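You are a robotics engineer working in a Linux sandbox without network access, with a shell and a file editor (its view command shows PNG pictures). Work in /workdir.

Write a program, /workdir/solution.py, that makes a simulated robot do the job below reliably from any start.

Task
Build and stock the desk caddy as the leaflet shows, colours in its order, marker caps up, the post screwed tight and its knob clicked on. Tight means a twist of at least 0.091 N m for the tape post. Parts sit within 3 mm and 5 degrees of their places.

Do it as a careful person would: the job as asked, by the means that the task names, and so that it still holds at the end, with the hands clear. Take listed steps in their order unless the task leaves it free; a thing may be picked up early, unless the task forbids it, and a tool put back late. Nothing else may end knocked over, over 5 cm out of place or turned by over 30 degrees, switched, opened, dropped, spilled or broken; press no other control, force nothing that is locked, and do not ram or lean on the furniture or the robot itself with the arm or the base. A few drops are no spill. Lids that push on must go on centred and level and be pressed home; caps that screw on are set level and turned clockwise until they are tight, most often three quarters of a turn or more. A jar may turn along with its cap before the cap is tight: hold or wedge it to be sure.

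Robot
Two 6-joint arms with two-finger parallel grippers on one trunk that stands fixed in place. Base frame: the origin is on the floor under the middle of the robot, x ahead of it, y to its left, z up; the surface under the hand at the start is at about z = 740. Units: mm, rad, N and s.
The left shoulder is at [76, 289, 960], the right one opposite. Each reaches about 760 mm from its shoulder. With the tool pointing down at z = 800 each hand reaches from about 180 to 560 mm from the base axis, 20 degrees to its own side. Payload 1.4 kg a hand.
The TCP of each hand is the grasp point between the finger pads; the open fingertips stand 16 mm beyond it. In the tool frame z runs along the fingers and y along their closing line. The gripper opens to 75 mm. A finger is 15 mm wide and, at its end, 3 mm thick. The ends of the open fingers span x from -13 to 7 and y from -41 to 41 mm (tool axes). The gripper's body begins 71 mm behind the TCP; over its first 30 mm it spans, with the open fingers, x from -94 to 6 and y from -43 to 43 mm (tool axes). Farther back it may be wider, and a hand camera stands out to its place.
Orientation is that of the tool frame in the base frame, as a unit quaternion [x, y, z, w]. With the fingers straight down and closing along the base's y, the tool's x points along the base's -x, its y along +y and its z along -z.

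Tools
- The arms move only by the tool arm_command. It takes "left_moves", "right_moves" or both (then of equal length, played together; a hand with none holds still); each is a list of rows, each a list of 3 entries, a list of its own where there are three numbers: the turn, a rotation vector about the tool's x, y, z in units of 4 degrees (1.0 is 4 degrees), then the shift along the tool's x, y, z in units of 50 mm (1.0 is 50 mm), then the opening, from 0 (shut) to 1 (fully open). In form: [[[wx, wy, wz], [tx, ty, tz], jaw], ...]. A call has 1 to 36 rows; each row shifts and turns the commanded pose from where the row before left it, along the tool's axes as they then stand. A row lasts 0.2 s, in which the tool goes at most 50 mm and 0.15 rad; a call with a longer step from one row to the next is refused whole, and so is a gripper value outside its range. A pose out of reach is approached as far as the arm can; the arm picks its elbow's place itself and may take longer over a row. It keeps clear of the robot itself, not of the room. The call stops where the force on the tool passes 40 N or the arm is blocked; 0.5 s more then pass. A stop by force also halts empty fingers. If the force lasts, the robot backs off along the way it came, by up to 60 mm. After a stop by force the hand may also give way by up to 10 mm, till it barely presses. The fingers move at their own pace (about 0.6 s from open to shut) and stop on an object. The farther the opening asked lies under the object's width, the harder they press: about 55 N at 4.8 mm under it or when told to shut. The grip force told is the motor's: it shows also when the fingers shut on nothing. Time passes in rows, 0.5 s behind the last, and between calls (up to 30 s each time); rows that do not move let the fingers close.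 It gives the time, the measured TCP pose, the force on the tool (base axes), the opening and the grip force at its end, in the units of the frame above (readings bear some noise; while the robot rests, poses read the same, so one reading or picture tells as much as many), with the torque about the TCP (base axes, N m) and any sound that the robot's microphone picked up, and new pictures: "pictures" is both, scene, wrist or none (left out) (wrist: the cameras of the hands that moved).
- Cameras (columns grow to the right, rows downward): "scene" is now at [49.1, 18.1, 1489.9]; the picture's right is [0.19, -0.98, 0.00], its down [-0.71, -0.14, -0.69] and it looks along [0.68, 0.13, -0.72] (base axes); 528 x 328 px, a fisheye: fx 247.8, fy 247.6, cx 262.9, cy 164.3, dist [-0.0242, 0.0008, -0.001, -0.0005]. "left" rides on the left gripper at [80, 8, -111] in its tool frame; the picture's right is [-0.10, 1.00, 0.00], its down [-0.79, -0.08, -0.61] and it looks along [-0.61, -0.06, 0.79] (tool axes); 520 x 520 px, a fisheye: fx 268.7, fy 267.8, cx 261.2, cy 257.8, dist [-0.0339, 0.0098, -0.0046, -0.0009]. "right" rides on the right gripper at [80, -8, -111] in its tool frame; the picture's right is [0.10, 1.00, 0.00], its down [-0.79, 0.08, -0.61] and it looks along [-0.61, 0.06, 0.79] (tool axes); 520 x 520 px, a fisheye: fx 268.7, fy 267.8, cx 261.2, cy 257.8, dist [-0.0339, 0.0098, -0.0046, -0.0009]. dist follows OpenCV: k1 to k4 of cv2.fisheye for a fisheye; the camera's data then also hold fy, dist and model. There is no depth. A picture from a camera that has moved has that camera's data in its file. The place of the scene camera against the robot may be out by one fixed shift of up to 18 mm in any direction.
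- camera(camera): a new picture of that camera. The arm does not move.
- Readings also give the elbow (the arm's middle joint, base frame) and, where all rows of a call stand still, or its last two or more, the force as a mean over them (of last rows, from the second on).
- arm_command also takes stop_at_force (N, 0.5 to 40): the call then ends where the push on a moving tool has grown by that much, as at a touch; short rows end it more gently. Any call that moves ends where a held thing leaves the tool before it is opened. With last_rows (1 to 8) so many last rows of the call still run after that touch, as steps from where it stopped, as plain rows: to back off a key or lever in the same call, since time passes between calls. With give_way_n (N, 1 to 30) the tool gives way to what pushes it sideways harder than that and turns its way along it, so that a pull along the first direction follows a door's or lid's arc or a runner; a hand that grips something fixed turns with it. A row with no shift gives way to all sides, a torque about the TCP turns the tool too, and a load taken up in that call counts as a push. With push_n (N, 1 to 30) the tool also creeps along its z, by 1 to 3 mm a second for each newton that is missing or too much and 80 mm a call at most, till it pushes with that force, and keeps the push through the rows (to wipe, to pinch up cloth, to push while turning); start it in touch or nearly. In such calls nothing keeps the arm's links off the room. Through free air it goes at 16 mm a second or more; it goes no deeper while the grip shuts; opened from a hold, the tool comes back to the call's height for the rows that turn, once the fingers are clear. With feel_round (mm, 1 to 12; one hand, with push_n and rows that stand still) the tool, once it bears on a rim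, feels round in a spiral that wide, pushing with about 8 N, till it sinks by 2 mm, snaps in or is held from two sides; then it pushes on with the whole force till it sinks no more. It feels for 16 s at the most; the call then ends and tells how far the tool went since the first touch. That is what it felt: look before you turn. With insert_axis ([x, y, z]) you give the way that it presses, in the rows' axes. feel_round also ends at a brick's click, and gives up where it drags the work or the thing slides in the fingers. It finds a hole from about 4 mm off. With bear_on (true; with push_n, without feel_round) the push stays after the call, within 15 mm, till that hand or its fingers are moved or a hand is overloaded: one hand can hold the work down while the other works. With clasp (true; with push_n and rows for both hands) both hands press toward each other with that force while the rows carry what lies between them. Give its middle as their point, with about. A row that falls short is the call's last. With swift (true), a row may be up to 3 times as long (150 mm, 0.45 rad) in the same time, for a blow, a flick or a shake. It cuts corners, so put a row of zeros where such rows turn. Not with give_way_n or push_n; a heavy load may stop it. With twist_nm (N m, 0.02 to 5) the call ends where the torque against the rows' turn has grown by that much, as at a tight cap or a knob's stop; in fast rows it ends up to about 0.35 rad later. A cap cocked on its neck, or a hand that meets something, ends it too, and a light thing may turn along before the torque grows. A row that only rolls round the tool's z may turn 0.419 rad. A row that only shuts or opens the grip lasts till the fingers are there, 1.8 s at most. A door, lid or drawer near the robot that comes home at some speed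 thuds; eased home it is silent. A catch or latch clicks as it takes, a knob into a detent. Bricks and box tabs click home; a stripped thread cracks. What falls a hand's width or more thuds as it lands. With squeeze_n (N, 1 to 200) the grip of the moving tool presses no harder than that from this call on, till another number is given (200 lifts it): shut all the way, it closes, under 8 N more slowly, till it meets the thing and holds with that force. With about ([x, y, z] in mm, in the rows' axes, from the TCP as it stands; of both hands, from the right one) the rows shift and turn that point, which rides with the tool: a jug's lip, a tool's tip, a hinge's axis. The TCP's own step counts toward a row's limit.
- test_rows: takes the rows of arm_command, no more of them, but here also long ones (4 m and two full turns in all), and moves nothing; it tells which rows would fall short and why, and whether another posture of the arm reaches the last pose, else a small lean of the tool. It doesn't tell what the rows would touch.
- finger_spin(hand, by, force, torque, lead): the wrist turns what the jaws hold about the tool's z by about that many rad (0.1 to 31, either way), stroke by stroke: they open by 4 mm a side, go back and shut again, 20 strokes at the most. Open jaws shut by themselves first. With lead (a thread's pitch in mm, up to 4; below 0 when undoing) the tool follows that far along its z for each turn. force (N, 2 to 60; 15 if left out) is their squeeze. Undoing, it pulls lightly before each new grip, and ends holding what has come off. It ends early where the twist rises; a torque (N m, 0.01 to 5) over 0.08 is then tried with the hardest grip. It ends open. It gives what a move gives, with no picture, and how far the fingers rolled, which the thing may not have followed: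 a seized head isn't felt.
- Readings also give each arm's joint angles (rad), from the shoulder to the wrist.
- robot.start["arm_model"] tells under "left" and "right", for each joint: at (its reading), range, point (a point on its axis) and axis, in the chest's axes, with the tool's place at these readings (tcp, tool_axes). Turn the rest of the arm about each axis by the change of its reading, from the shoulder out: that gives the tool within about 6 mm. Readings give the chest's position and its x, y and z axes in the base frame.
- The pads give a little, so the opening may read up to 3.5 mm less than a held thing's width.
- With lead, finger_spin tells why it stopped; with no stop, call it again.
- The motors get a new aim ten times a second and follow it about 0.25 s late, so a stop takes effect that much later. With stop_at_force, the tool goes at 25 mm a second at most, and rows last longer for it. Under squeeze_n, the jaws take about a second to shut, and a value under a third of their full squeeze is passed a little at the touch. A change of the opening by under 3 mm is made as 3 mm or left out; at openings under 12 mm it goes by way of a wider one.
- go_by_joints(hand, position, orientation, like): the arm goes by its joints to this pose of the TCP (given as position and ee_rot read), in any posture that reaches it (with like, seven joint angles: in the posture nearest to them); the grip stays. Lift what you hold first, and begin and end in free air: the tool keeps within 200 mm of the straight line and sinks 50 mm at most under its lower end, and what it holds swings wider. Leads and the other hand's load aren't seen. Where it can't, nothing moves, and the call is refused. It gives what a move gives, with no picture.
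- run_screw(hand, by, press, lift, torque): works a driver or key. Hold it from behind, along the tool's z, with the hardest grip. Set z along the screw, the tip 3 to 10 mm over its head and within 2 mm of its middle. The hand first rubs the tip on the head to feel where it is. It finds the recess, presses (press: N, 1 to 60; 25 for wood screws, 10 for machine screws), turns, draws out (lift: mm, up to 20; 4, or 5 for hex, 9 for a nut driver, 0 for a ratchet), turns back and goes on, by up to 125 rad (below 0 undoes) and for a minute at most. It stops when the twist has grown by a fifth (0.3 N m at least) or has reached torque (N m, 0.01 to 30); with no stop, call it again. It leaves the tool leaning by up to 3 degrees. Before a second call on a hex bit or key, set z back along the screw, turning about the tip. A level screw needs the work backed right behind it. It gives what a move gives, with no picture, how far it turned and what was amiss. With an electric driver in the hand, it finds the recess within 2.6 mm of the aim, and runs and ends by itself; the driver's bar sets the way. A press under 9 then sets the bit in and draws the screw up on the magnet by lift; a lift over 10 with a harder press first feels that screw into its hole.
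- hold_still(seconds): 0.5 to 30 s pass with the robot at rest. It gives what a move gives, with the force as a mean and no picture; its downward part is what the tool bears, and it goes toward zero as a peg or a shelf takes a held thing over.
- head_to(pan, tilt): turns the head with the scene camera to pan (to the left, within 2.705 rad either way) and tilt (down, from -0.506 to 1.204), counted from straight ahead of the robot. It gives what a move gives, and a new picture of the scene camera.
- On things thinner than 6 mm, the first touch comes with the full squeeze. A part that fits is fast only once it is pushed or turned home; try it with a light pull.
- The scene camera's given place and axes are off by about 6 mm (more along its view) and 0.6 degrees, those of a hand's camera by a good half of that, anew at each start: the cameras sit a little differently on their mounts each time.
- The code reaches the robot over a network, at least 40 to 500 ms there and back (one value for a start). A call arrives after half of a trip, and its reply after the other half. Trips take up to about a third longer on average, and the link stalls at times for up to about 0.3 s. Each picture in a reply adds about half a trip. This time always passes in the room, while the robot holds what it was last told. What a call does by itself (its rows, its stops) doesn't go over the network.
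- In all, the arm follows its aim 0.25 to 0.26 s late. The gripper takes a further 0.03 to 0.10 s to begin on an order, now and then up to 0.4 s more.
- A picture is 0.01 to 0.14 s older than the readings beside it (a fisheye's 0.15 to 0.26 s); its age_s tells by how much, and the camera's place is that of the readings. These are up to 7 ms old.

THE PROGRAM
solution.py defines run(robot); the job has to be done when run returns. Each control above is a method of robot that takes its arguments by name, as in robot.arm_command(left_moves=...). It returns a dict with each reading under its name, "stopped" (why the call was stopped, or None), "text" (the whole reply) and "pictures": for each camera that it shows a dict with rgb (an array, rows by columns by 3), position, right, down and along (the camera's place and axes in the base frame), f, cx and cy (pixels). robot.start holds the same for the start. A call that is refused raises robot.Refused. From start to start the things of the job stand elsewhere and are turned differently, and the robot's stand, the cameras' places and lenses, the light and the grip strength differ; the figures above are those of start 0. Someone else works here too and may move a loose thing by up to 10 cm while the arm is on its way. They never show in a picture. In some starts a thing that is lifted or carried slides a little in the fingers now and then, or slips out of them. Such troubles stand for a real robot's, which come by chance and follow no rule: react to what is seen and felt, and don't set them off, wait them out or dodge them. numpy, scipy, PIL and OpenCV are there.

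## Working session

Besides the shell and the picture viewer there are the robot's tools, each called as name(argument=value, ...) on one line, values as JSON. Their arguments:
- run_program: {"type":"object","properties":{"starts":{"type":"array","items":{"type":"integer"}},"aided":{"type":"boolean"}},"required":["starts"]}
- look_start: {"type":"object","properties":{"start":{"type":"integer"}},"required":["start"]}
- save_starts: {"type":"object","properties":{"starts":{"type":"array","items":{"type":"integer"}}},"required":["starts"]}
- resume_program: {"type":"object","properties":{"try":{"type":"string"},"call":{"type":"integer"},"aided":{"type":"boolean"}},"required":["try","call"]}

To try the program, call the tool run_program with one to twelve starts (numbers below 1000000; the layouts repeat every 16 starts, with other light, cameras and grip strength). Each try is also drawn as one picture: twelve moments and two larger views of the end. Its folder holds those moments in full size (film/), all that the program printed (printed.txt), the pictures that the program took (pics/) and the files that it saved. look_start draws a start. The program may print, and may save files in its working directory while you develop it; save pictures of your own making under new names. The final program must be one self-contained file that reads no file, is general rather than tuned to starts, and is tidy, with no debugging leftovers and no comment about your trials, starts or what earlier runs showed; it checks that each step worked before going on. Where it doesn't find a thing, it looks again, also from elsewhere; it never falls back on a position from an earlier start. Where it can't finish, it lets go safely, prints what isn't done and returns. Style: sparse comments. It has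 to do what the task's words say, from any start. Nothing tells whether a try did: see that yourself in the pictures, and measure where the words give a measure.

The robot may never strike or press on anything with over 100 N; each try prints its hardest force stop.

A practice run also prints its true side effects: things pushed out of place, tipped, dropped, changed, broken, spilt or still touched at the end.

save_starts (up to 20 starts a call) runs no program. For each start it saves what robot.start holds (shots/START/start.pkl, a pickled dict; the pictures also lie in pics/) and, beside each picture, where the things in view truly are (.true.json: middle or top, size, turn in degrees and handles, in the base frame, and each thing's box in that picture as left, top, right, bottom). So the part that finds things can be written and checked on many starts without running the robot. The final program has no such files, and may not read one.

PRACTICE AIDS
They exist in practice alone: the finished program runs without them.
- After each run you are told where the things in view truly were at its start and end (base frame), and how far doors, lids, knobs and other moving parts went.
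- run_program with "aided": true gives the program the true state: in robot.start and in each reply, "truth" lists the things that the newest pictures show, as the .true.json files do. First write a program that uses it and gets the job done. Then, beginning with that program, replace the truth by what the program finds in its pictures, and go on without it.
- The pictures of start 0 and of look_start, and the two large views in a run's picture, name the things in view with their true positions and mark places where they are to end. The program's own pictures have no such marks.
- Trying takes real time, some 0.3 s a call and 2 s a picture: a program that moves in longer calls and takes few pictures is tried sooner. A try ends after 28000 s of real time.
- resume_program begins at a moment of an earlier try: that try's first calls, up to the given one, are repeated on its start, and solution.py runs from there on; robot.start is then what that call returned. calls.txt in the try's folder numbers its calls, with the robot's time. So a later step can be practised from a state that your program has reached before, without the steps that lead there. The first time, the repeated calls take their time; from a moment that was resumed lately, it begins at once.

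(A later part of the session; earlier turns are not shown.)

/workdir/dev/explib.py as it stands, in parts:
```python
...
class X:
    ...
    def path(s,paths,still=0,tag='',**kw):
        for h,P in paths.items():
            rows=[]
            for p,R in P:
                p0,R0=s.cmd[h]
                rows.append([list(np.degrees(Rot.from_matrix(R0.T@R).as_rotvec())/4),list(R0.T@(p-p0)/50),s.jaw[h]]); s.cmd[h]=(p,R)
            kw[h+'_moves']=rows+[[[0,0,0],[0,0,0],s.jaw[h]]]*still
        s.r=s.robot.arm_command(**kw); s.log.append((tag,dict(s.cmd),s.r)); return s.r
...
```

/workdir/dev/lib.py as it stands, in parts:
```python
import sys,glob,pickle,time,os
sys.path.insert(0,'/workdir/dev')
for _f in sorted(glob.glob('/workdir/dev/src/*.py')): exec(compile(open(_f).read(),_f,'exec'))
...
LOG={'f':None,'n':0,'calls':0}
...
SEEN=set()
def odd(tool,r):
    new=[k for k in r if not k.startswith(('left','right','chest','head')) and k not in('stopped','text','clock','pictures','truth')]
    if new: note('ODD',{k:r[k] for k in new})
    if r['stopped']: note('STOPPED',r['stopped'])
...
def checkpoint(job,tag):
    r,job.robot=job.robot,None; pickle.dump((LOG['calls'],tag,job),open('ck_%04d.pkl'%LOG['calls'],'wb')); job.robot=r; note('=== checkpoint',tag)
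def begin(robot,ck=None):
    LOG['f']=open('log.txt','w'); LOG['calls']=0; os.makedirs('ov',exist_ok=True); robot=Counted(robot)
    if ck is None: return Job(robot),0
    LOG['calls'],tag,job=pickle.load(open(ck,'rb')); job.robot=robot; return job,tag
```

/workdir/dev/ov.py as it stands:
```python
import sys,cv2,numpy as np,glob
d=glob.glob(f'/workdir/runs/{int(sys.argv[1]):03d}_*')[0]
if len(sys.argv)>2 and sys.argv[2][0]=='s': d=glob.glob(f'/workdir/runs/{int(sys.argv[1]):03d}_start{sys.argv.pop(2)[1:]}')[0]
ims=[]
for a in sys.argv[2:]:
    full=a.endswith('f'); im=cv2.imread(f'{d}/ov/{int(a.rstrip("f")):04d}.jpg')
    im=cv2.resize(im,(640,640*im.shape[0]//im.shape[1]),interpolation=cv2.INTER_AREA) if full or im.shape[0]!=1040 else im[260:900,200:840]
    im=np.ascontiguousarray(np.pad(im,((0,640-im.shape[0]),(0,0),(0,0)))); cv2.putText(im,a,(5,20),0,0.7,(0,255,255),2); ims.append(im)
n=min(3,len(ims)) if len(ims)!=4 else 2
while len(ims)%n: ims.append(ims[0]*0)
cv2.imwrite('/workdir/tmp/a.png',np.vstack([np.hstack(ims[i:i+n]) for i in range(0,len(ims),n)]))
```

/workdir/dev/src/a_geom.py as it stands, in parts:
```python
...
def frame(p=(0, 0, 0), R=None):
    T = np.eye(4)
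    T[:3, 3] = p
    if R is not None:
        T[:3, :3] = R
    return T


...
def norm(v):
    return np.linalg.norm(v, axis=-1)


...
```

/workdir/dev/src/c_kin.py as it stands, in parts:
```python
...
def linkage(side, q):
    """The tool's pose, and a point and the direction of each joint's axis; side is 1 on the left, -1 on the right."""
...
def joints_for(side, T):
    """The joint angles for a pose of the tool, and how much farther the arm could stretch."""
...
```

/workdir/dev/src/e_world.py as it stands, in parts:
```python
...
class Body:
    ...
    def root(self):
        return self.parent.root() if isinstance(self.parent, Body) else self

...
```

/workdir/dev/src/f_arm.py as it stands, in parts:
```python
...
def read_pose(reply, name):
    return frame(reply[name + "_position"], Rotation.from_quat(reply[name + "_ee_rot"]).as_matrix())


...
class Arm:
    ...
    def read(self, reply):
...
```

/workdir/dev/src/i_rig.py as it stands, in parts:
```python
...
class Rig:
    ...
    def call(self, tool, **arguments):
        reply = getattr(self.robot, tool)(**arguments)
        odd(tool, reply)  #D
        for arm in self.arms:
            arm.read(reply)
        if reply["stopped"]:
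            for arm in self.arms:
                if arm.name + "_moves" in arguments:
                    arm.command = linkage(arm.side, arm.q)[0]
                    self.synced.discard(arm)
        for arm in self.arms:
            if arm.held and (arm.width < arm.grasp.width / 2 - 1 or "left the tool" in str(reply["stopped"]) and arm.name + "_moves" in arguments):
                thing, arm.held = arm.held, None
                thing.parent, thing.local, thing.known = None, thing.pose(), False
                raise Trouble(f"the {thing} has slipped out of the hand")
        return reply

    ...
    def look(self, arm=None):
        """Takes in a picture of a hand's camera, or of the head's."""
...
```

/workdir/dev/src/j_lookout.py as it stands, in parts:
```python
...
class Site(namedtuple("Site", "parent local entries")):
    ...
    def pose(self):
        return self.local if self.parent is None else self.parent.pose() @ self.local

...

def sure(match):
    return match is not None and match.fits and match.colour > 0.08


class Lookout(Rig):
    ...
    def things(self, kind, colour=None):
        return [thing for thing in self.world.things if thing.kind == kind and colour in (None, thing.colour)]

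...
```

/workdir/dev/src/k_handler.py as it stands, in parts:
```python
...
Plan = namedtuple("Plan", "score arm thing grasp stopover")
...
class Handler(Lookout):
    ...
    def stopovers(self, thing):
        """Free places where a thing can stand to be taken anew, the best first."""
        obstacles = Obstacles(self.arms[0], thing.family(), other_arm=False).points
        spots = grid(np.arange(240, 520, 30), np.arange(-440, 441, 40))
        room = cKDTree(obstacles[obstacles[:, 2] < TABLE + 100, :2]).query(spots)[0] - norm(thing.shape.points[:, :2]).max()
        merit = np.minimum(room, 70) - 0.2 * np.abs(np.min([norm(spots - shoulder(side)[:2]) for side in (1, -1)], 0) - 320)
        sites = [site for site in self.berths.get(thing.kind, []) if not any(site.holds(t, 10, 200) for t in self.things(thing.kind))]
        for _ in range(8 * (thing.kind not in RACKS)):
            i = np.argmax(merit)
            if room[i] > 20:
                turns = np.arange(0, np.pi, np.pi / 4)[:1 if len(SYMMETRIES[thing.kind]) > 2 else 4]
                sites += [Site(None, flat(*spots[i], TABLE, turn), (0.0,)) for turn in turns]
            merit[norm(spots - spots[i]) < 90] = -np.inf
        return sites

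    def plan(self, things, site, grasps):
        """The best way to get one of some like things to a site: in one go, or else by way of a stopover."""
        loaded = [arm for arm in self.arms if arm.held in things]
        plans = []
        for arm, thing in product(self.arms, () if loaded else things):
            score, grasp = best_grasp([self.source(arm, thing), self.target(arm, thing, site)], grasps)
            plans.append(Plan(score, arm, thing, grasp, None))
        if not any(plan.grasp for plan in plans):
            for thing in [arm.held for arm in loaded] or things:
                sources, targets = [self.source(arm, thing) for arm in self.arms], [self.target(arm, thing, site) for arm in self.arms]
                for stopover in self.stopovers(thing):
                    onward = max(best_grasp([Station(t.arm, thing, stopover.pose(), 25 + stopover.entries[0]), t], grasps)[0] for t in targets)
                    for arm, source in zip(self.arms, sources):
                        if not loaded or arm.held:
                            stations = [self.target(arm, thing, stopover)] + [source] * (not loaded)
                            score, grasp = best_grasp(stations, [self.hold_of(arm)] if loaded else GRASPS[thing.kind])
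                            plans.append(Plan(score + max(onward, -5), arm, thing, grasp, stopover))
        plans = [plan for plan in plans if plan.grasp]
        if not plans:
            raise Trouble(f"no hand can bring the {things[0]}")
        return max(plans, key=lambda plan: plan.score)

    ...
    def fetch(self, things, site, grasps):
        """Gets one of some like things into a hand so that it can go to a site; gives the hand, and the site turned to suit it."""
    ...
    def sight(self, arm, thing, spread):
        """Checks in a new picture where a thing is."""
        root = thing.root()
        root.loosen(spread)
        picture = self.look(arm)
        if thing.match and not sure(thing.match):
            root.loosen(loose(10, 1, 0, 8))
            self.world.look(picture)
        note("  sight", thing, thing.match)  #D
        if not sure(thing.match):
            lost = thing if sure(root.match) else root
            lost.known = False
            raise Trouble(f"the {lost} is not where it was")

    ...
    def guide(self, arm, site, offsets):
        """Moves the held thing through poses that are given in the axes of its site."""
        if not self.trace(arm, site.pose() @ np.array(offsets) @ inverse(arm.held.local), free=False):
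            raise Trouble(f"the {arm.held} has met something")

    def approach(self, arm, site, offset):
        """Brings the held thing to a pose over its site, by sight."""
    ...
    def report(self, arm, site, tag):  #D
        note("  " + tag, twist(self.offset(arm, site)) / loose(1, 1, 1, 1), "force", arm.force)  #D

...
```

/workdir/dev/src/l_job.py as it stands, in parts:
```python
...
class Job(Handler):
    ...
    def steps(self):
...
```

```bash
cd /workdir; cat runs/016*/log.txt | grep -v -e approach -e 'at grasp' -e ' width' -e ready| cut -c1-150
```

```text
[23] === checkpoint 0
[23] plan long wall left 1.80 lean 0.00 (3.0 0.0 50.8) None
[25]   sight long wall <e0.85 c0.47 s0.74 n313>
[27]   sight long wall <e0.86 c0.30 s0.69 n293>
[33]   sight base <e0.95 c0.55 s0.57 n357>
[35]   sight base <e0.97 c0.60 s0.55 n341>
[37]   corner (-3.4 3.3 11.6 0.6 3.2 0.1) force (5.2 -2.1 2.2)
[38]   level (1.9 3.4 5.0 0.8 0.4 -0.1) force (1.3 -3.1 4.7)
[39]   seen (3.0 4.7 6.1 1.0 -0.1 -0.1) force (1.4 -2.2 5.2)
[39] TROUBLE the long wall does not sit right
[43]   sight base <e0.99 c0.64 s0.56 n350>
[45]   sight base <e0.98 c0.61 s0.54 n335>
[47]   corner (-4.0 2.5 10.8 0.5 3.3 0.2) force (6.0 -2.6 1.4)
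[48]   level (1.1 3.9 5.1 1.0 0.3 -0.3) force (-0.8 -1.2 3.5)
[49]   seen (1.6 4.6 6.1 1.2 -0.0 -0.3) force (-0.7 -2.2 3.6)
[49] TROUBLE the long wall does not sit right
[53]   sight base <e0.96 c0.65 s0.56 n348>
[55]   sight base <e0.98 c0.58 s0.55 n338>
[57]   corner (-4.4 -0.0 5.1 0.2 3.4 0.3) force (6.8 -3.6 0.1)
[58]   level (0.1 -0.2 -1.3 0.0 0.6 -0.0) force (-9.4 3.1 1.8)
[59]   seen (0.5 0.6 -0.9 0.1 -0.1 -0.1) force (-7.0 1.5 1.0)
[63]   sight long wall <e0.85 c0.42 s0.91 n284>
[63]   released (0.3 0.4 -0.9 -0.4 0.1 -0.1)
[63] === checkpoint 1
[63] plan long wall left 1.80 lean 0.00 (3.0 0.0 50.8) None
[65]   sight long wall <e0.79 c0.39 s0.78 n305>
[67]   sight long wall <e0.81 c0.38 s0.72 n279>
[73]   sight base <e0.98 c0.46 s0.51 n316>
[75]   sight base <e0.97 c0.44 s0.48 n298>
[77]   corner (-3.9 0.9 7.0 0.4 3.4 0.1) force (5.4 -1.8 -0.4)
[78]   level (-0.0 0.3 -0.1 -0.0 -0.0 0.2) force (-6.2 3.2 2.3)
[79]   seen (0.8 0.3 0.2 -0.1 -0.2 0.1) force (-4.7 0.7 1.8)
[83]   sight long wall <e0.82 c0.31 s0.78 n305>
[83]   released (0.6 -0.1 -0.4 -0.5 -0.0 0.2)
[83] === checkpoint 2
[83] plan cross wall left 1.86 lean 0.00 (0.0 0.0 62.0) None
[85]   sight cross wall <e0.79 c0.42 s0.62 n130>
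[87]   sight cross wall <e0.81 c0.54 s0.62 n130>
[93]   sight base <e0.98 c0.75 s0.67 n500>
[95]   sight base <e0.99 c0.73 s0.66 n497>
[97]   entry 50.8 (-0.2 -0.4 43.8 -0.0 0.0 0.1) force (1.3 -1.2 1.7)
[99]   entry 25.6 (0.0 -0.2 18.4 -0.0 -0.1 0.1) force (2.3 -0.8 0.7)
[100]   down (0.6 -0.0 0.2 -0.0 -0.1 0.1) force (0.5 -0.4 4.6)
[101]   seen (-0.1 0.3 0.7 0.2 -0.2 0.2) force (1.6 -1.5 3.9)
[105]   sight cross wall <e0.86 c0.74 s0.58 n121>
[105]   released (0.3 0.2 0.6 0.1 0.2 0.5)
[105] === checkpoint 3
[105] plan cross wall left 1.82 lean 0.00 (0.0 0.0 62.0) None
[107]   sight cross wall <e0.91 c0.37 s0.68 n96>
[109]   sight cross wall <e0.78 c0.45 s0.61 n130>
[115]   sight base <e0.98 c0.75 s0.64 n477>
[117]   sight base <e0.98 c0.81 s0.65 n480>
[119]   entry 50.8 (0.4 -0.9 43.0 -0.1 -0.2 0.3) force (3.3 -0.8 1.8)
[121]   entry 25.6 (1.7 -0.8 19.9 0.1 -0.4 0.2) force (-1.1 0.2 0.0)
[123]   down (0.6 -0.3 0.2 0.0 -0.1 0.1) force (-0.4 -1.0 3.9)
[124]   seen (0.3 -0.2 0.9 0.0 -0.3 0.3) force (-1.4 -1.4 2.8)
[128]   sight cross wall <e0.88 c0.66 s0.67 n106>
[128]   released (0.1 -0.5 -0.1 -0.0 0.2 -0.0)
[128] === checkpoint 4
[128] plan cross wall left 1.80 lean 10.00 (-1.2 0.0 61.9) None
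[130]   sight cross wall <e0.82 c0.69 s0.61 n129>
[132]   sight cross wall <e0.77 c0.58 s0.63 n129>
[139]   sight base <e0.97 c0.70 s0.60 n444>
[141]   sight base <e0.99 c0.69 s0.60 n443>
[143]   entry 50.8 (0.1 -0.9 46.0 0.0 -0.1 0.2) force (-3.1 1.3 0.1)
[145]   entry 25.6 (1.2 -0.5 21.2 0.1 -0.1 0.0) force (1.5 -0.4 0.9)
[147]   down (0.1 0.2 -0.8 0.1 0.0 0.1) force (-1.9 0.8 2.7)
[148]   seen (0.6 -0.0 -0.5 0.1 -0.3 -0.1) force (-1.6 -0.3 4.2)
[152]   sight cross wall <e0.85 c0.57 s0.56 n120>
[152]   released (-0.2 0.3 0.7 0.4 0.2 -0.1)
[152] === checkpoint 5
[152] plan cross wall left 1.80 lean 10.00 (-1.2 0.0 61.9) None
[154]   sight cross wall <e0.76 c0.31 s0.67 n110>
[156]   sight cross wall <e0.85 c0.28 s0.61 n129>
[162]   sight base <e0.96 c0.62 s0.55 n414>
[164]   sight base <e0.96 c0.60 s0.55 n414>
[166]   entry 50.8 (1.1 -0.9 45.8 0.1 -0.2 0.1) force (0.4 -0.4 1.6)
[168]   entry 25.6 (0.4 -0.1 19.8 0.1 0.1 0.1) force (-1.2 0.5 0.7)
[170]   down (-0.7 0.2 -0.3 0.1 0.2 0.0) force (2.5 -2.3 4.7)
[171]   seen (-0.5 0.3 0.1 -0.1 0.4 -0.1) force (3.1 -1.7 5.2)
[175]   sight cross wall <e0.86 c0.58 s0.61 n118>
[175]   released (0.0 0.1 -0.1 0.1 0.2 -0.2)
[175] === checkpoint 6
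[175] plan plate left 1.86 lean 0.00 (0.0 0.0 19.5) None
[177]   sight plate <e0.91 c0.71 s1.00 n213>
[179]   sight plate <e0.90 c0.65 s1.00 n213>
[186]   sight base <e0.96 c0.41 s0.26 n161>
[188]   sight base <e0.96 c0.44 s0.30 n186>
[190]   entry 21.3 (0.1 -1.2 14.2 -0.3 0.2 0.4) force (-5.7 3.7 -0.4)
[191]   entry 12 (0.6 0.3 5.7 -0.0 0.0 0.4) force (-3.4 1.3 0.0)
[192]   down (0.8 5.4 4.7 1.2 0.1 0.4) force (4.1 -2.4 6.2)
[193]   seen (-0.6 2.9 5.4 1.5 0.2 0.6) force (4.6 -2.5 5.2)
[193] TROUBLE the plate does not sit right
[197]   sight base <e0.90 c0.34 s0.26 n162>
[199]   sight base <e0.97 c0.38 s0.30 n188>
[201]   entry 21.3 (-0.4 -1.7 13.3 -0.3 0.2 0.3) force (-4.3 3.0 -0.5)
[202]   entry 12 (0.1 -0.4 3.7 -0.1 0.0 0.3) force (-4.4 3.3 -0.4)
[203]   down (0.2 1.3 0.6 0.1 0.1 0.0) force (2.0 -1.5 4.5)
[204]   seen (0.1 1.4 0.6 0.2 -0.1 0.2) force (2.9 -2.2 3.6)
[208]   sight plate <e0.96 c0.25 s0.77 n164>
[208]   released (0.2 1.1 -0.3 0.5 0.2 0.0)
[208] === checkpoint 7
[208] plan post left 3.53 lean 50.00 (5.4 0.0 54.5) (270.0 440.0 740.0)
[210]   sight post <e0.73 c0.02 s1.00 n211>
```

```bash
cd /workdir; sed -n 5,28p runs/016*/log.txt | cut -c1-150; grep -n ready runs/016*/log.txt; cd dev; python ov.py 16 210f 35 203 2>&1 | tail -1; python ov.py 16 210f 35f 204f
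```

```text
[28]   at grasp (0.6 -0.1 -0.5 0.2 0.3 -0.1)
[29]   width 4.00 grip 53.20
[31]   held <e0.88 c0.85 s0.58 n245> width 4.00 (-1.1 -0.1 0.2 -0.0 -0.4 -0.1)
[33]   sight base <e0.95 c0.55 s0.57 n357>
[33]   approach <e0.90 c0.79 s0.58 n246> (-0.0 0.5 13.0 -0.3 -0.1 0.2) grip (-1.0 0.0 0.0 0.2 -0.3 -0.2)
[35]   sight base <e0.97 c0.60 s0.55 n341>
[35]   approach <e0.90 c0.82 s0.59 n248> (0.6 -0.1 -0.5 -0.3 -0.1 0.1) grip (-1.0 0.0 -0.0 0.1 -0.3 -0.2)
[36]   ready (-0.7 -0.9 -2.6 -0.4 0.0 -0.1)
[37]   corner (-3.4 3.3 11.6 0.6 3.2 0.1) force (5.2 -2.1 2.2)
[38]   level (1.9 3.4 5.0 0.8 0.4 -0.1) force (1.3 -3.1 4.7)
[39]   seen (3.0 4.7 6.1 1.0 -0.1 -0.1) force (1.4 -2.2 5.2)
[39] TROUBLE the long wall does not sit right
[43]   sight base <e0.99 c0.64 s0.56 n350>
[43]   approach <e0.89 c0.88 s0.58 n247> (-0.8 -0.6 13.8 -0.3 -0.1 -0.0) grip (-1.0 0.0 0.2 0.2 -0.8 -0.3)
[45]   sight base <e0.98 c0.61 s0.54 n335>
[45]   approach <e0.90 c0.81 s0.58 n247> (-0.4 -2.4 -2.7 -0.4 -0.1 0.0) grip (-1.0 0.0 0.2 0.1 -0.8 -0.2)
[46]   ready (-0.7 -2.1 0.0 -0.5 0.0 0.0)
[47]   corner (-4.0 2.5 10.8 0.5 3.3 0.2) force (6.0 -2.6 1.4)
[48]   level (1.1 3.9 5.1 1.0 0.3 -0.3) force (-0.8 -1.2 3.5)
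[49]   seen (1.6 4.6 6.1 1.2 -0.0 -0.3) force (-0.7 -2.2 3.6)
[49] TROUBLE the long wall does not sit right
[53]   sight base <e0.96 c0.65 s0.56 n348>
[53]   approach <e0.86 c0.90 s0.58 n246> (-0.7 -1.6 12.0 -0.1 -0.0 0.0) grip (-1.0 0.0 0.1 0.1 -1.0 -0.3)
[55]   sight base <e0.98 c0.58 s0.55 n338>
12:[36]   ready (-0.7 -0.9 -2.6 -0.4 0.0 -0.1)
21:[46]   ready (-0.7 -2.1 0.0 -0.5 0.0 0.0)
30:[56]   ready (-0.1 -2.1 -0.5 -0.3 -0.1 -0.0)
47:[76]   ready (-0.4 -0.4 1.0 -0.1 0.1 0.0)
64:[96]   ready (0.7 -0.2 -0.4 0.0 -0.3 -0.0)
82:[118]   ready (-1.1 0.1 -0.5 0.1 0.3 0.1)
100:[142]   ready (-0.4 0.4 -1.5 0.1 0.1 0.1)
118:[165]   ready (-1.3 0.2 -2.1 0.4 0.5 -0.2)
136:[189]   ready (0.2 -1.0 -0.2 -0.4 0.1 -0.1)
146:[200]   ready (0.0 -0.8 -1.2 -0.2 0.1 0.0)
AttributeError: 'NoneType' object has no attribute 'shape'
```

View /workdir/tmp/a.png

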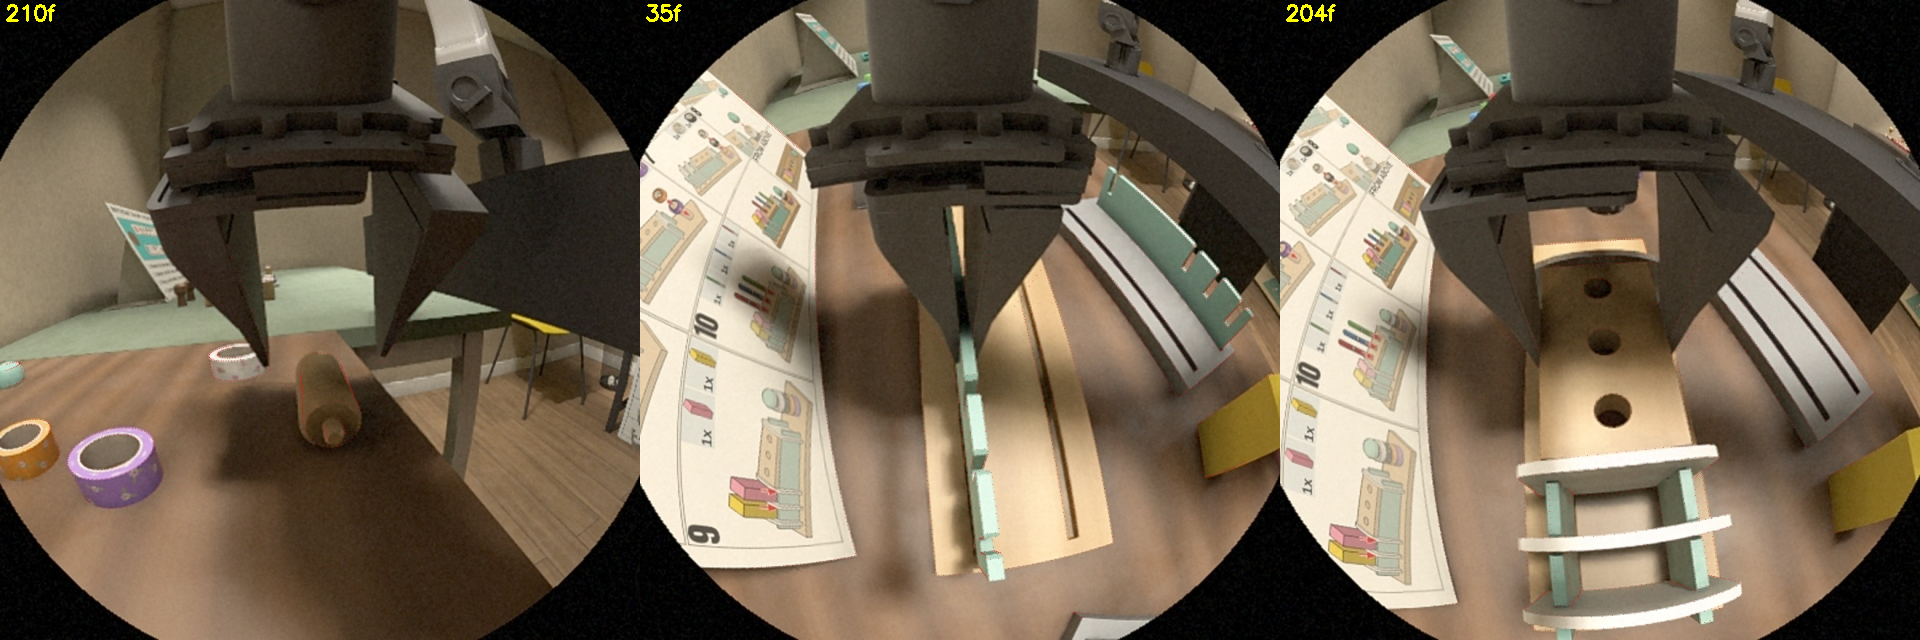

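```bash
cd /workdir/dev; python - <<'E'
p='lib.py'; s=open(p).read()
s=s.replace("def odd(tool,r):","""def record(job,tool,r):
    with open('stiff.pkl','ab') as f:
        for a in job.arms: pickle.dump((LOG['calls'],tool,a.side,joints_for(a.side,a.command)[0],joints_for(a.side,read_pose(r,a.name))[0],r[a.name+'_force'],r[a.name+'_wrist_torque'],r.get(a.name+'_mean force'),r['stopped']),f)
def odd(tool,r):""")
open(p,'w').write(s)
p='src/i_rig.py'; s=open(p).read()
s=s.replace("        odd(tool, reply)  #D\n","        odd(tool, reply); record(self, tool, reply)  #D\n")
open(p,'w').write(s)
p='src/j_lookout.py'; s=open(p).read()
s=s.replace('''def sure(match):
    return match is not None and match.fits and match.colour > 0.08
''','''def seen(thing):
    """Whether the last picture shows a thing beyond doubt. Shade hides colours, but a groove has the edges of a wall."""
    match = thing.match
    return match is not None and match.fits and (match.colour > 0.08 or match.edges > 0.6 and thing.kind != "long wall")
''')
open(p,'w').write(s)
p='src/k_handler.py'; s=open(p).read()
s=s.replace("sure(thing.match)","seen(thing)").replace("sure(root.match)","seen(root)")
s=s.replace("np.arange(240, 520, 30)","np.arange(270, 520, 30)")
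s=s.replace("plans.append(Plan(score + max(onward, -5), arm","way = norm(stopover.pose()[:2, 3] - [thing.pose()[:2, 3], site.pose()[:2, 3]]).sum()\n                            plans.append(Plan(score + max(onward, -5) - way / 600, arm")
open(p,'w').write(s)
E
cat > /workdir/solution.py <<'E'
import sys; sys.path.insert(0,'/workdir/dev')
from lib import *
def run(robot):
    job,first=begin(robot,'/workdir/runs/016_start14/ck_0208.pkl')
    S=job.steps()
    arm,site=job.fetch(job.things('post'),S[7].site,SCREWING)
    checkpoint(job,'held')
    job.approach(arm,site,frame(17*Z)); 
    for z in np.arange(14,-5,-3):
        job.guide(arm,site,[frame((z+1.5)*Z),frame(z*Z),frame(z*Z)]); job.report(arm,site,'z %d'%z)
    job.look(arm); job.report(arm,site,'seen'); job.site=site
    checkpoint(job,'on')
E
```

```text
(no output)
```

resume_program(try="016_start14", call=208)

```text
start 14: the program crashed; ended at 512 s after 25 calls; force stops 0; side effects: none; picture: runs/017_start14/film.png
truly, at the start (base frame, mm): caddy base middle [464.0, 97.0, 753.0], turned -101.0 degrees; long caddy wall middle [298.0, 74.0, 772.0], turned -85.0 degrees; long caddy wall middle [340.0, 77.0, 772.0], turned -85.0 degrees; caddy cross wall middle [519.0, 412.0, 777.0], turned -38.0 degrees; caddy cross wall middle [496.0, 382.0, 777.0], turned -38.0 degrees; caddy cross wall middle [473.0, 353.0, 777.0], turned -38.0 degrees; caddy cross wall middle [449.0, 323.0, 777.0], turned -38.0 degrees; marker plate middle [329.0, 405.0, 748.0], turned -171.0 degrees; red felt marker middle [496.0, -200.0, 805.0], turned -101.0 degrees; blue felt marker middle [513.0, -110.0, 805.0], turned -101.0 degrees; green felt marker middle [504.0, -155.0, 805.0], turned -101.0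 degrees; yellow memo block middle [339.0, 230.0, 779.0], turned 161.0 degrees; pink memo block middle [255.0, 282.0, 779.0], turned 170.0 degrees; purple tape roll middle [345.0, -190.0, 747.0], turned 10.0 degrees; orange tape roll middle [413.0, -197.0, 747.0], turned -175.0 degrees; black tape roll middle [397.0, -118.0, 747.0], turned 152.0 degrees
truly, at the end (base frame, mm): caddy base middle [464.0, 97.0, 753.0], turned -101.0 degrees; long caddy wall middle [448.0, 139.0, 775.0], turned -101.0 degrees; long caddy wall middle [497.0, 129.0, 776.0], turned -101.0 degrees; caddy cross wall middle [477.0, 157.0, 787.0], turned -11.0 degrees; caddy cross wall middle [489.0, 213.0, 787.0], turned -11.0 degrees; caddy cross wall middle [483.0, 185.0, 787.0], turned -11.0 degrees; caddy cross wall middle [456.0, 54.0, 787.0], turned -11.0 degrees; marker plate middle [467.0, 105.0, 806.0], turned 79.0 degrees; red felt marker middle [496.0, -200.0, 805.0], turned -101.0 degrees; blue felt marker middle [513.0, -110.0, 805.0], turned -101.0 degrees; green felt marker middle [504.0, -155.0, 805.0], turned -101.0 degrees; yellow memo block middle [339.0, 230.0, 779.0], turned 161.0 degrees; pink memo block middle [255.0, 282.0, 779.0], turned 170.0 degrees; purple tape roll middle [345.0, -190.0, 747.0], turned 10.0 degrees; orange tape roll middle [413.0, -197.0, 747.0], turned -175.0 degrees; black tape roll middle [397.0, -118.0, 747.0], turned 152.0 degrees
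Traceback (most recent call last):
  File "solution.py", line 6, in run
    arm,site=job.fetch(job.things('post'),S[7].site,SCREWING)
             ~~~~~~~~~^^^^^^^^^^^^^^^^^^^^^^^^^^^^^^^^^^^^^^^
  File "/workdir/dev/src/k_handler.py", line 76, in fetch
    self.pick(arm, thing, grasp)
    ~~~~~~~~~^^^^^^^^^^^^^^^^^^^
  File "/workdir/dev/src/k_handler.py", line 99, in pick
    self.grab(arm, thing, grasp)
    ~~~~~~~~~^^^^^^^^^^^^^^^^^^^
  File "/workdir/dev/src/k_handler.py", line 113, in grab
    self.sight(arm, thing, loose(0.7, 0.3, 0, 0.3))
    ~~~~~~~~~~^^^^^^^^^^^^^^^^^^^^^^^^^^^^^^^^^^^^^
  File "/workdir/dev/src/k_handler.py", line 95, in sight
    raise Trouble(f"the {lost} is not where it was")
lib.Trouble: the post is not where it was
```

```bash
cd /workdir; cat runs/017*/log.txt | cut -c1-170
```

```text
[208] plan post right 2.66 lean 60.00 (-6.1 0.0 53.5) (270.0 -120.0 740.0)
[211]   sight post <e0.59 c0.15 s0.88 n107>
[213]   sight post <e0.56 c0.31 s0.88 n106>
[216]   at grasp (3.1 1.5 -3.8 -0.4 0.7 -0.4)
[217]   width 26.00 grip 53.50
[219]   held <e0.63 c0.23 s0.68 n82> width 26.00 (-4.5 -0.0 4.9 0.1 0.8 -0.2)
[221]   approach <e0.53 c0.00 s0.78 n93> (-4.0 6.5 7.7 1.3 1.4 0.5) grip (-4.2 0.2 3.2 -0.0 1.2 -0.0)
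[223]   approach <e0.59 c0.00 s0.77 n92> (-1.2 3.1 -1.7 0.9 0.3 0.1) grip (-4.0 0.2 2.8 -0.0 1.6 -0.0)
[224]   ready (-1.2 1.8 -1.0 0.7 0.2 -0.2)
[225]   down (2.6 1.1 1.9 0.1 -1.2 -0.1) force (-2.2 -1.5 10.4)
[229]   sight post <e0.76 c0.03 s0.92 n143>
[229]   released (-1.0 0.5 0.0 0.1 0.0 -0.2)
[229] plan post right 1.88 lean 0.00 (0.0 0.0 57.0) None
[231]   sight post <e0.61 c0.00 s1.00 n210>
[233]   sight post <e0.39 c0.00 s0.97 n194 NO>
```

```bash
cd /workdir/dev; python ov.py 17 213 219 223 229 231 233
```

```text
(no output)
```

View /workdir/tmp/a.png

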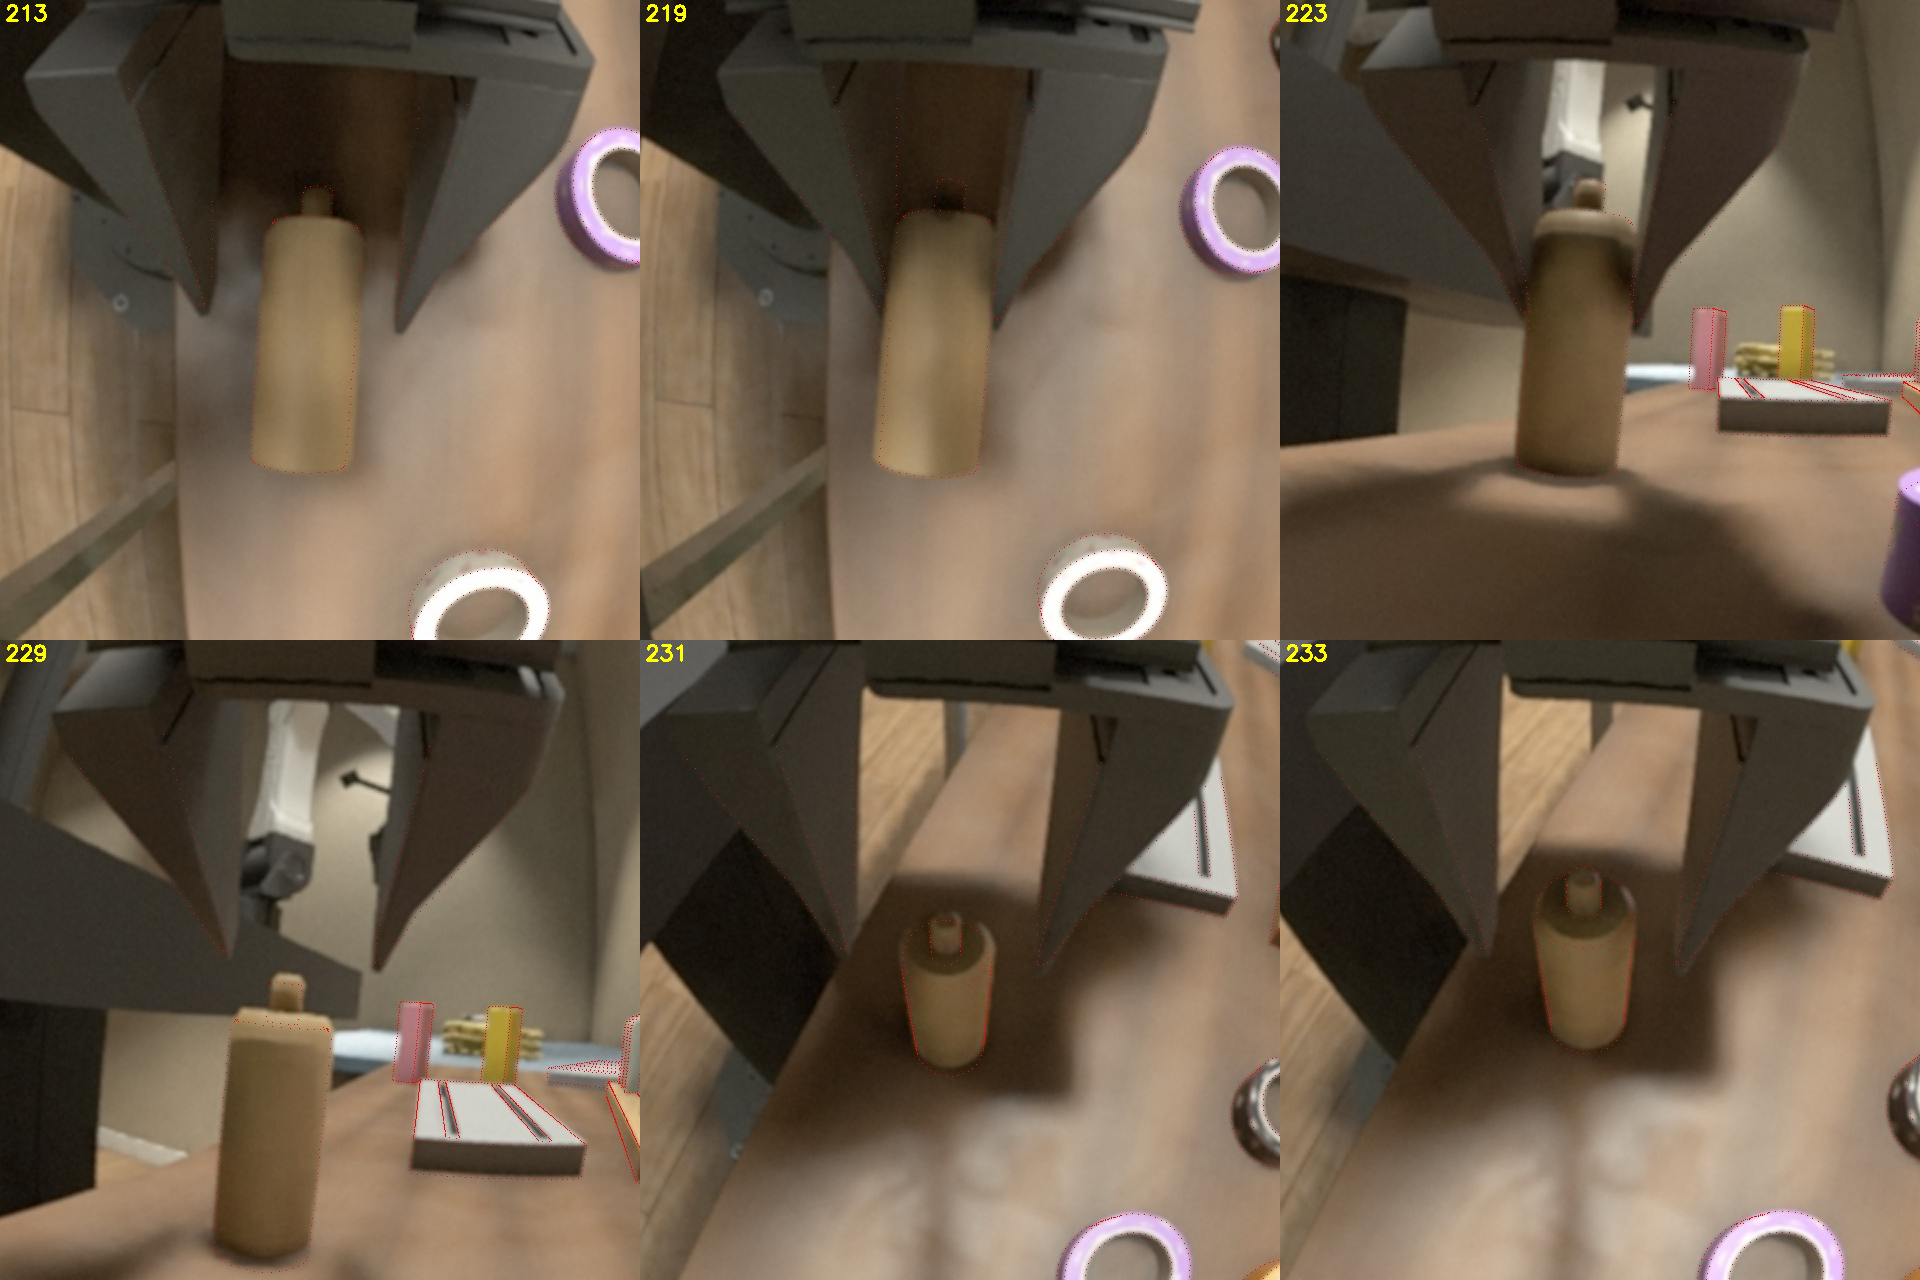

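```bash
cd /workdir/dev; cat > st.py <<'E'
from lib import *
def load(run):
    out=[]
    for p in glob.glob(f'../runs/{run:03d}_*/stiff.pkl'):
        f=open(p,'rb')
        while True:
            try: out.append(pickle.load(f))
            except EOFError: break
    return out
if __name__=='__main__':
    D=load(int(sys.argv[1])); side=int(sys.argv[2]); last=None; A=[];B=[]
    for n,tool,s,qc,q,F,M,mf,st in D:
        if s!=side: continue
        T,P,ax=linkage(s,q); J=np.r_[np.cross(ax,T[:3,3]-P).T/1000,ax.T]
        tau=J.T@np.r_[F,M]
        print(n,tool[:5],'dq',((qc-q)*1e3).round(0),'moved',None if last is None else ((q-last)*1e3).round(0),'tau',tau.round(2)); last=q
E
python st.py 17 -1
```

```text
209 arm_c dq [-3. -1.  2. -3.  0.  0.] moved None tau [-0.05  0.06  0.1   0.03  0.04 -0.02]
210 arm_c dq [  1.   7.   1.  -4.   7. -12.] moved [1863.  663.  391. -595.  274. -435.] tau [-0.29 -0.21  0.22  0.39  0.18  0.05]
211 arm_c dq [  1.   7.   1.  -4.   7. -12.] moved [0. 0. 0. 0. 0. 0.] tau [-0.25 -0.3   0.25  0.47  0.12  0.06]
212 arm_c dq [ 2. 11. -6. -0. -1.  5.] moved [ 10.  58.   8. -62.  -4.  12.] tau [-0.15 -0.11  0.34  0.44  0.15 -0.09]
213 arm_c dq [ 1. 11. -5. -1. -0.  5.] moved [ 0.  0. -0.  0. -0.  0.] tau [-0.19 -0.04  0.29  0.34  0.23 -0.04]
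214 arm_c dq [  2.  25.  -6. -32.   5.  -7.] moved [ -0.  28.  -7. -13.   3.  -9.] tau [-0.13 -0.74  0.88  1.28  0.25  0.09]
215 arm_c dq [ -1.  23.  11. -34.   7.  -5.] moved [ 2.  2. -1.  2. -1.  2.] tau [-0.09 -1.56 -0.61  0.69  0.34 -0.02]
216 arm_c dq [ -3.  22.  13. -35.   4.  -5.] moved [ 2.  2. -2.  0.  2. -1.] tau [-0.06 -1.41 -0.62  0.52  0.22  0.03]
217 arm_c dq [ -1.  22.   9. -34.   3.  -0.] moved [-2. -1.  4. -2.  1. -5.] tau [ 0.31 -1.12 -0.13  0.67  0.03  0.07]
218 arm_c dq [ -2. -15.  -4.  19.  -2.  -3.] moved [  1. -83.   6.  69.   2.   2.] tau [ 0.19  0.12 -0.6  -0.68 -0.2  -0.  ]
219 arm_c dq [ -2. -15.  -4.  19.  -2.  -3.] moved [0. 0. 0. 0. 0. 0.] tau [ 0.06  0.16 -0.5  -0.61 -0.06 -0.03]
220 arm_c dq [ -2.  11.   2.   1. -12.  -1.] moved [ -630.  -292.   349.  -448. -1358. -1050.] tau [ 0.11 -0.35 -0.16  0.01 -0.2  -0.02]
221 arm_c dq [ -2.  11.   2.   1. -12.  -1.] moved [0. 0. 0. 0. 0. 0.] tau [-0.24 -0.46 -0.63 -0.2  -0.05 -0.04]
222 arm_c dq [ -1.   6.  12. -16.  -6.  11.] moved [ -2.  55.   7. -79. -27.  10.] tau [ 0.07 -0.83 -0.23  0.15 -0.38  0.05]
223 arm_c dq [ -1.   6.  12. -16.  -6.  11.] moved [0. 0. 0. 0. 0. 0.] tau [ 0.18 -0.65 -0.23  0.07 -0.34  0.01]
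224 arm_c dq [  1. -16.   8. -14. -11.   4.] moved [ -2.  -5.   4. -10.  -2.   9.] tau [-0.72  0.37 -0.64 -0.45  0.68 -0.07]
225 arm_c dq [  6.  26.   6. -26.  16.   3.] moved [ -2.  20.   6. -24. -25. -12.] tau [ 0.11 -1.77 -0.13  0.45 -0.92  0.12]
226 arm_c dq [-0.  6. -3.  1. -0. -3.] moved [-0. -5.  2. -2.  0.  3.] tau [ 0.2   0.08  0.42  0.22 -0.15  0.08]
227 arm_c dq [ 1.  9. -5.  6. -2. -6.] moved [-1. -3.  2. -5.  1.  2.] tau [-0.55 -0.32 -0.76 -0.29  0.08 -0.02]
228 arm_c dq [ -1.  -7. -10.  12.   0.  -5.] moved [   1. -176.  -29.  192.   -0.    6.] tau [ 0.06  0.54  0.28 -0.13  0.33 -0.1 ]
229 arm_c dq [ -1.  -7. -10.  11.   0.  -4.] moved [-0. -0. -1.  1. -0. -0.] tau [-0.19  0.32  0.23 -0.03  0.32 -0.05]
230 arm_c dq [ 2. 11.  8. -9.  8.  4.] moved [ 670.   42. -308.  253. 1091.  680.] tau [-0.24 -0.26 -0.06  0.13  0.16 -0.02]
231 arm_c dq [  2.   9.  10. -11.   8.   4.] moved [ 0.  1. -2.  2.  0.  0.] tau [ 0.03 -0.48 -0.25  0.16  0.    0.01]
232 arm_c dq [ 6. 10.  5. -3.  8. -5.] moved [  8.  41.  32. -77.  10. -15.] tau [-0.29 -0.39 -0.24  0.09  0.12  0.05]
233 arm_c dq [ 6. 10.  5. -3.  8. -5.] moved [0. 0. 0. 0. 0. 0.] tau [-0.23 -0.38 -0.27  0.06  0.12  0.02]
```

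```bash
cd /workdir/dev; grep -h -o '"name": "\(tape post\|post knob\)"[^}]*' ../shots/*/pics/*.true.json | cut -c1-260 | sort | uniq | head -8; ls ../runs/017*/pics | head -30; python - <<'E'
import cv2,glob,numpy as np
fs=sorted(glob.glob('/workdir/runs/017*/pics/*right.png')); print(len(fs))
ims=[]
for f in (fs[1],fs[4],fs[5],fs[7]):
    im=np.rot90(cv2.imread(f),2)[190:450,200:330]; im=(255*(im/255.)**0.6).astype(np.uint8)
    ims.append(cv2.resize(im,None,fx=3,fy=3,interpolation=cv2.INTER_CUBIC))
cv2.imwrite('/workdir/tmp/a.png',np.hstack(ims))
E
```

```text
241_left.json
241_left.png
245_right.json
245_right.png
247_right.json
247_right.png
253_right.json
253_right.png
255_right.json
255_right.png
257_right.json
257_right.png
264_right.json
264_right.png
266_right.json
266_right.png
268_right.json
268_right.png
8
```

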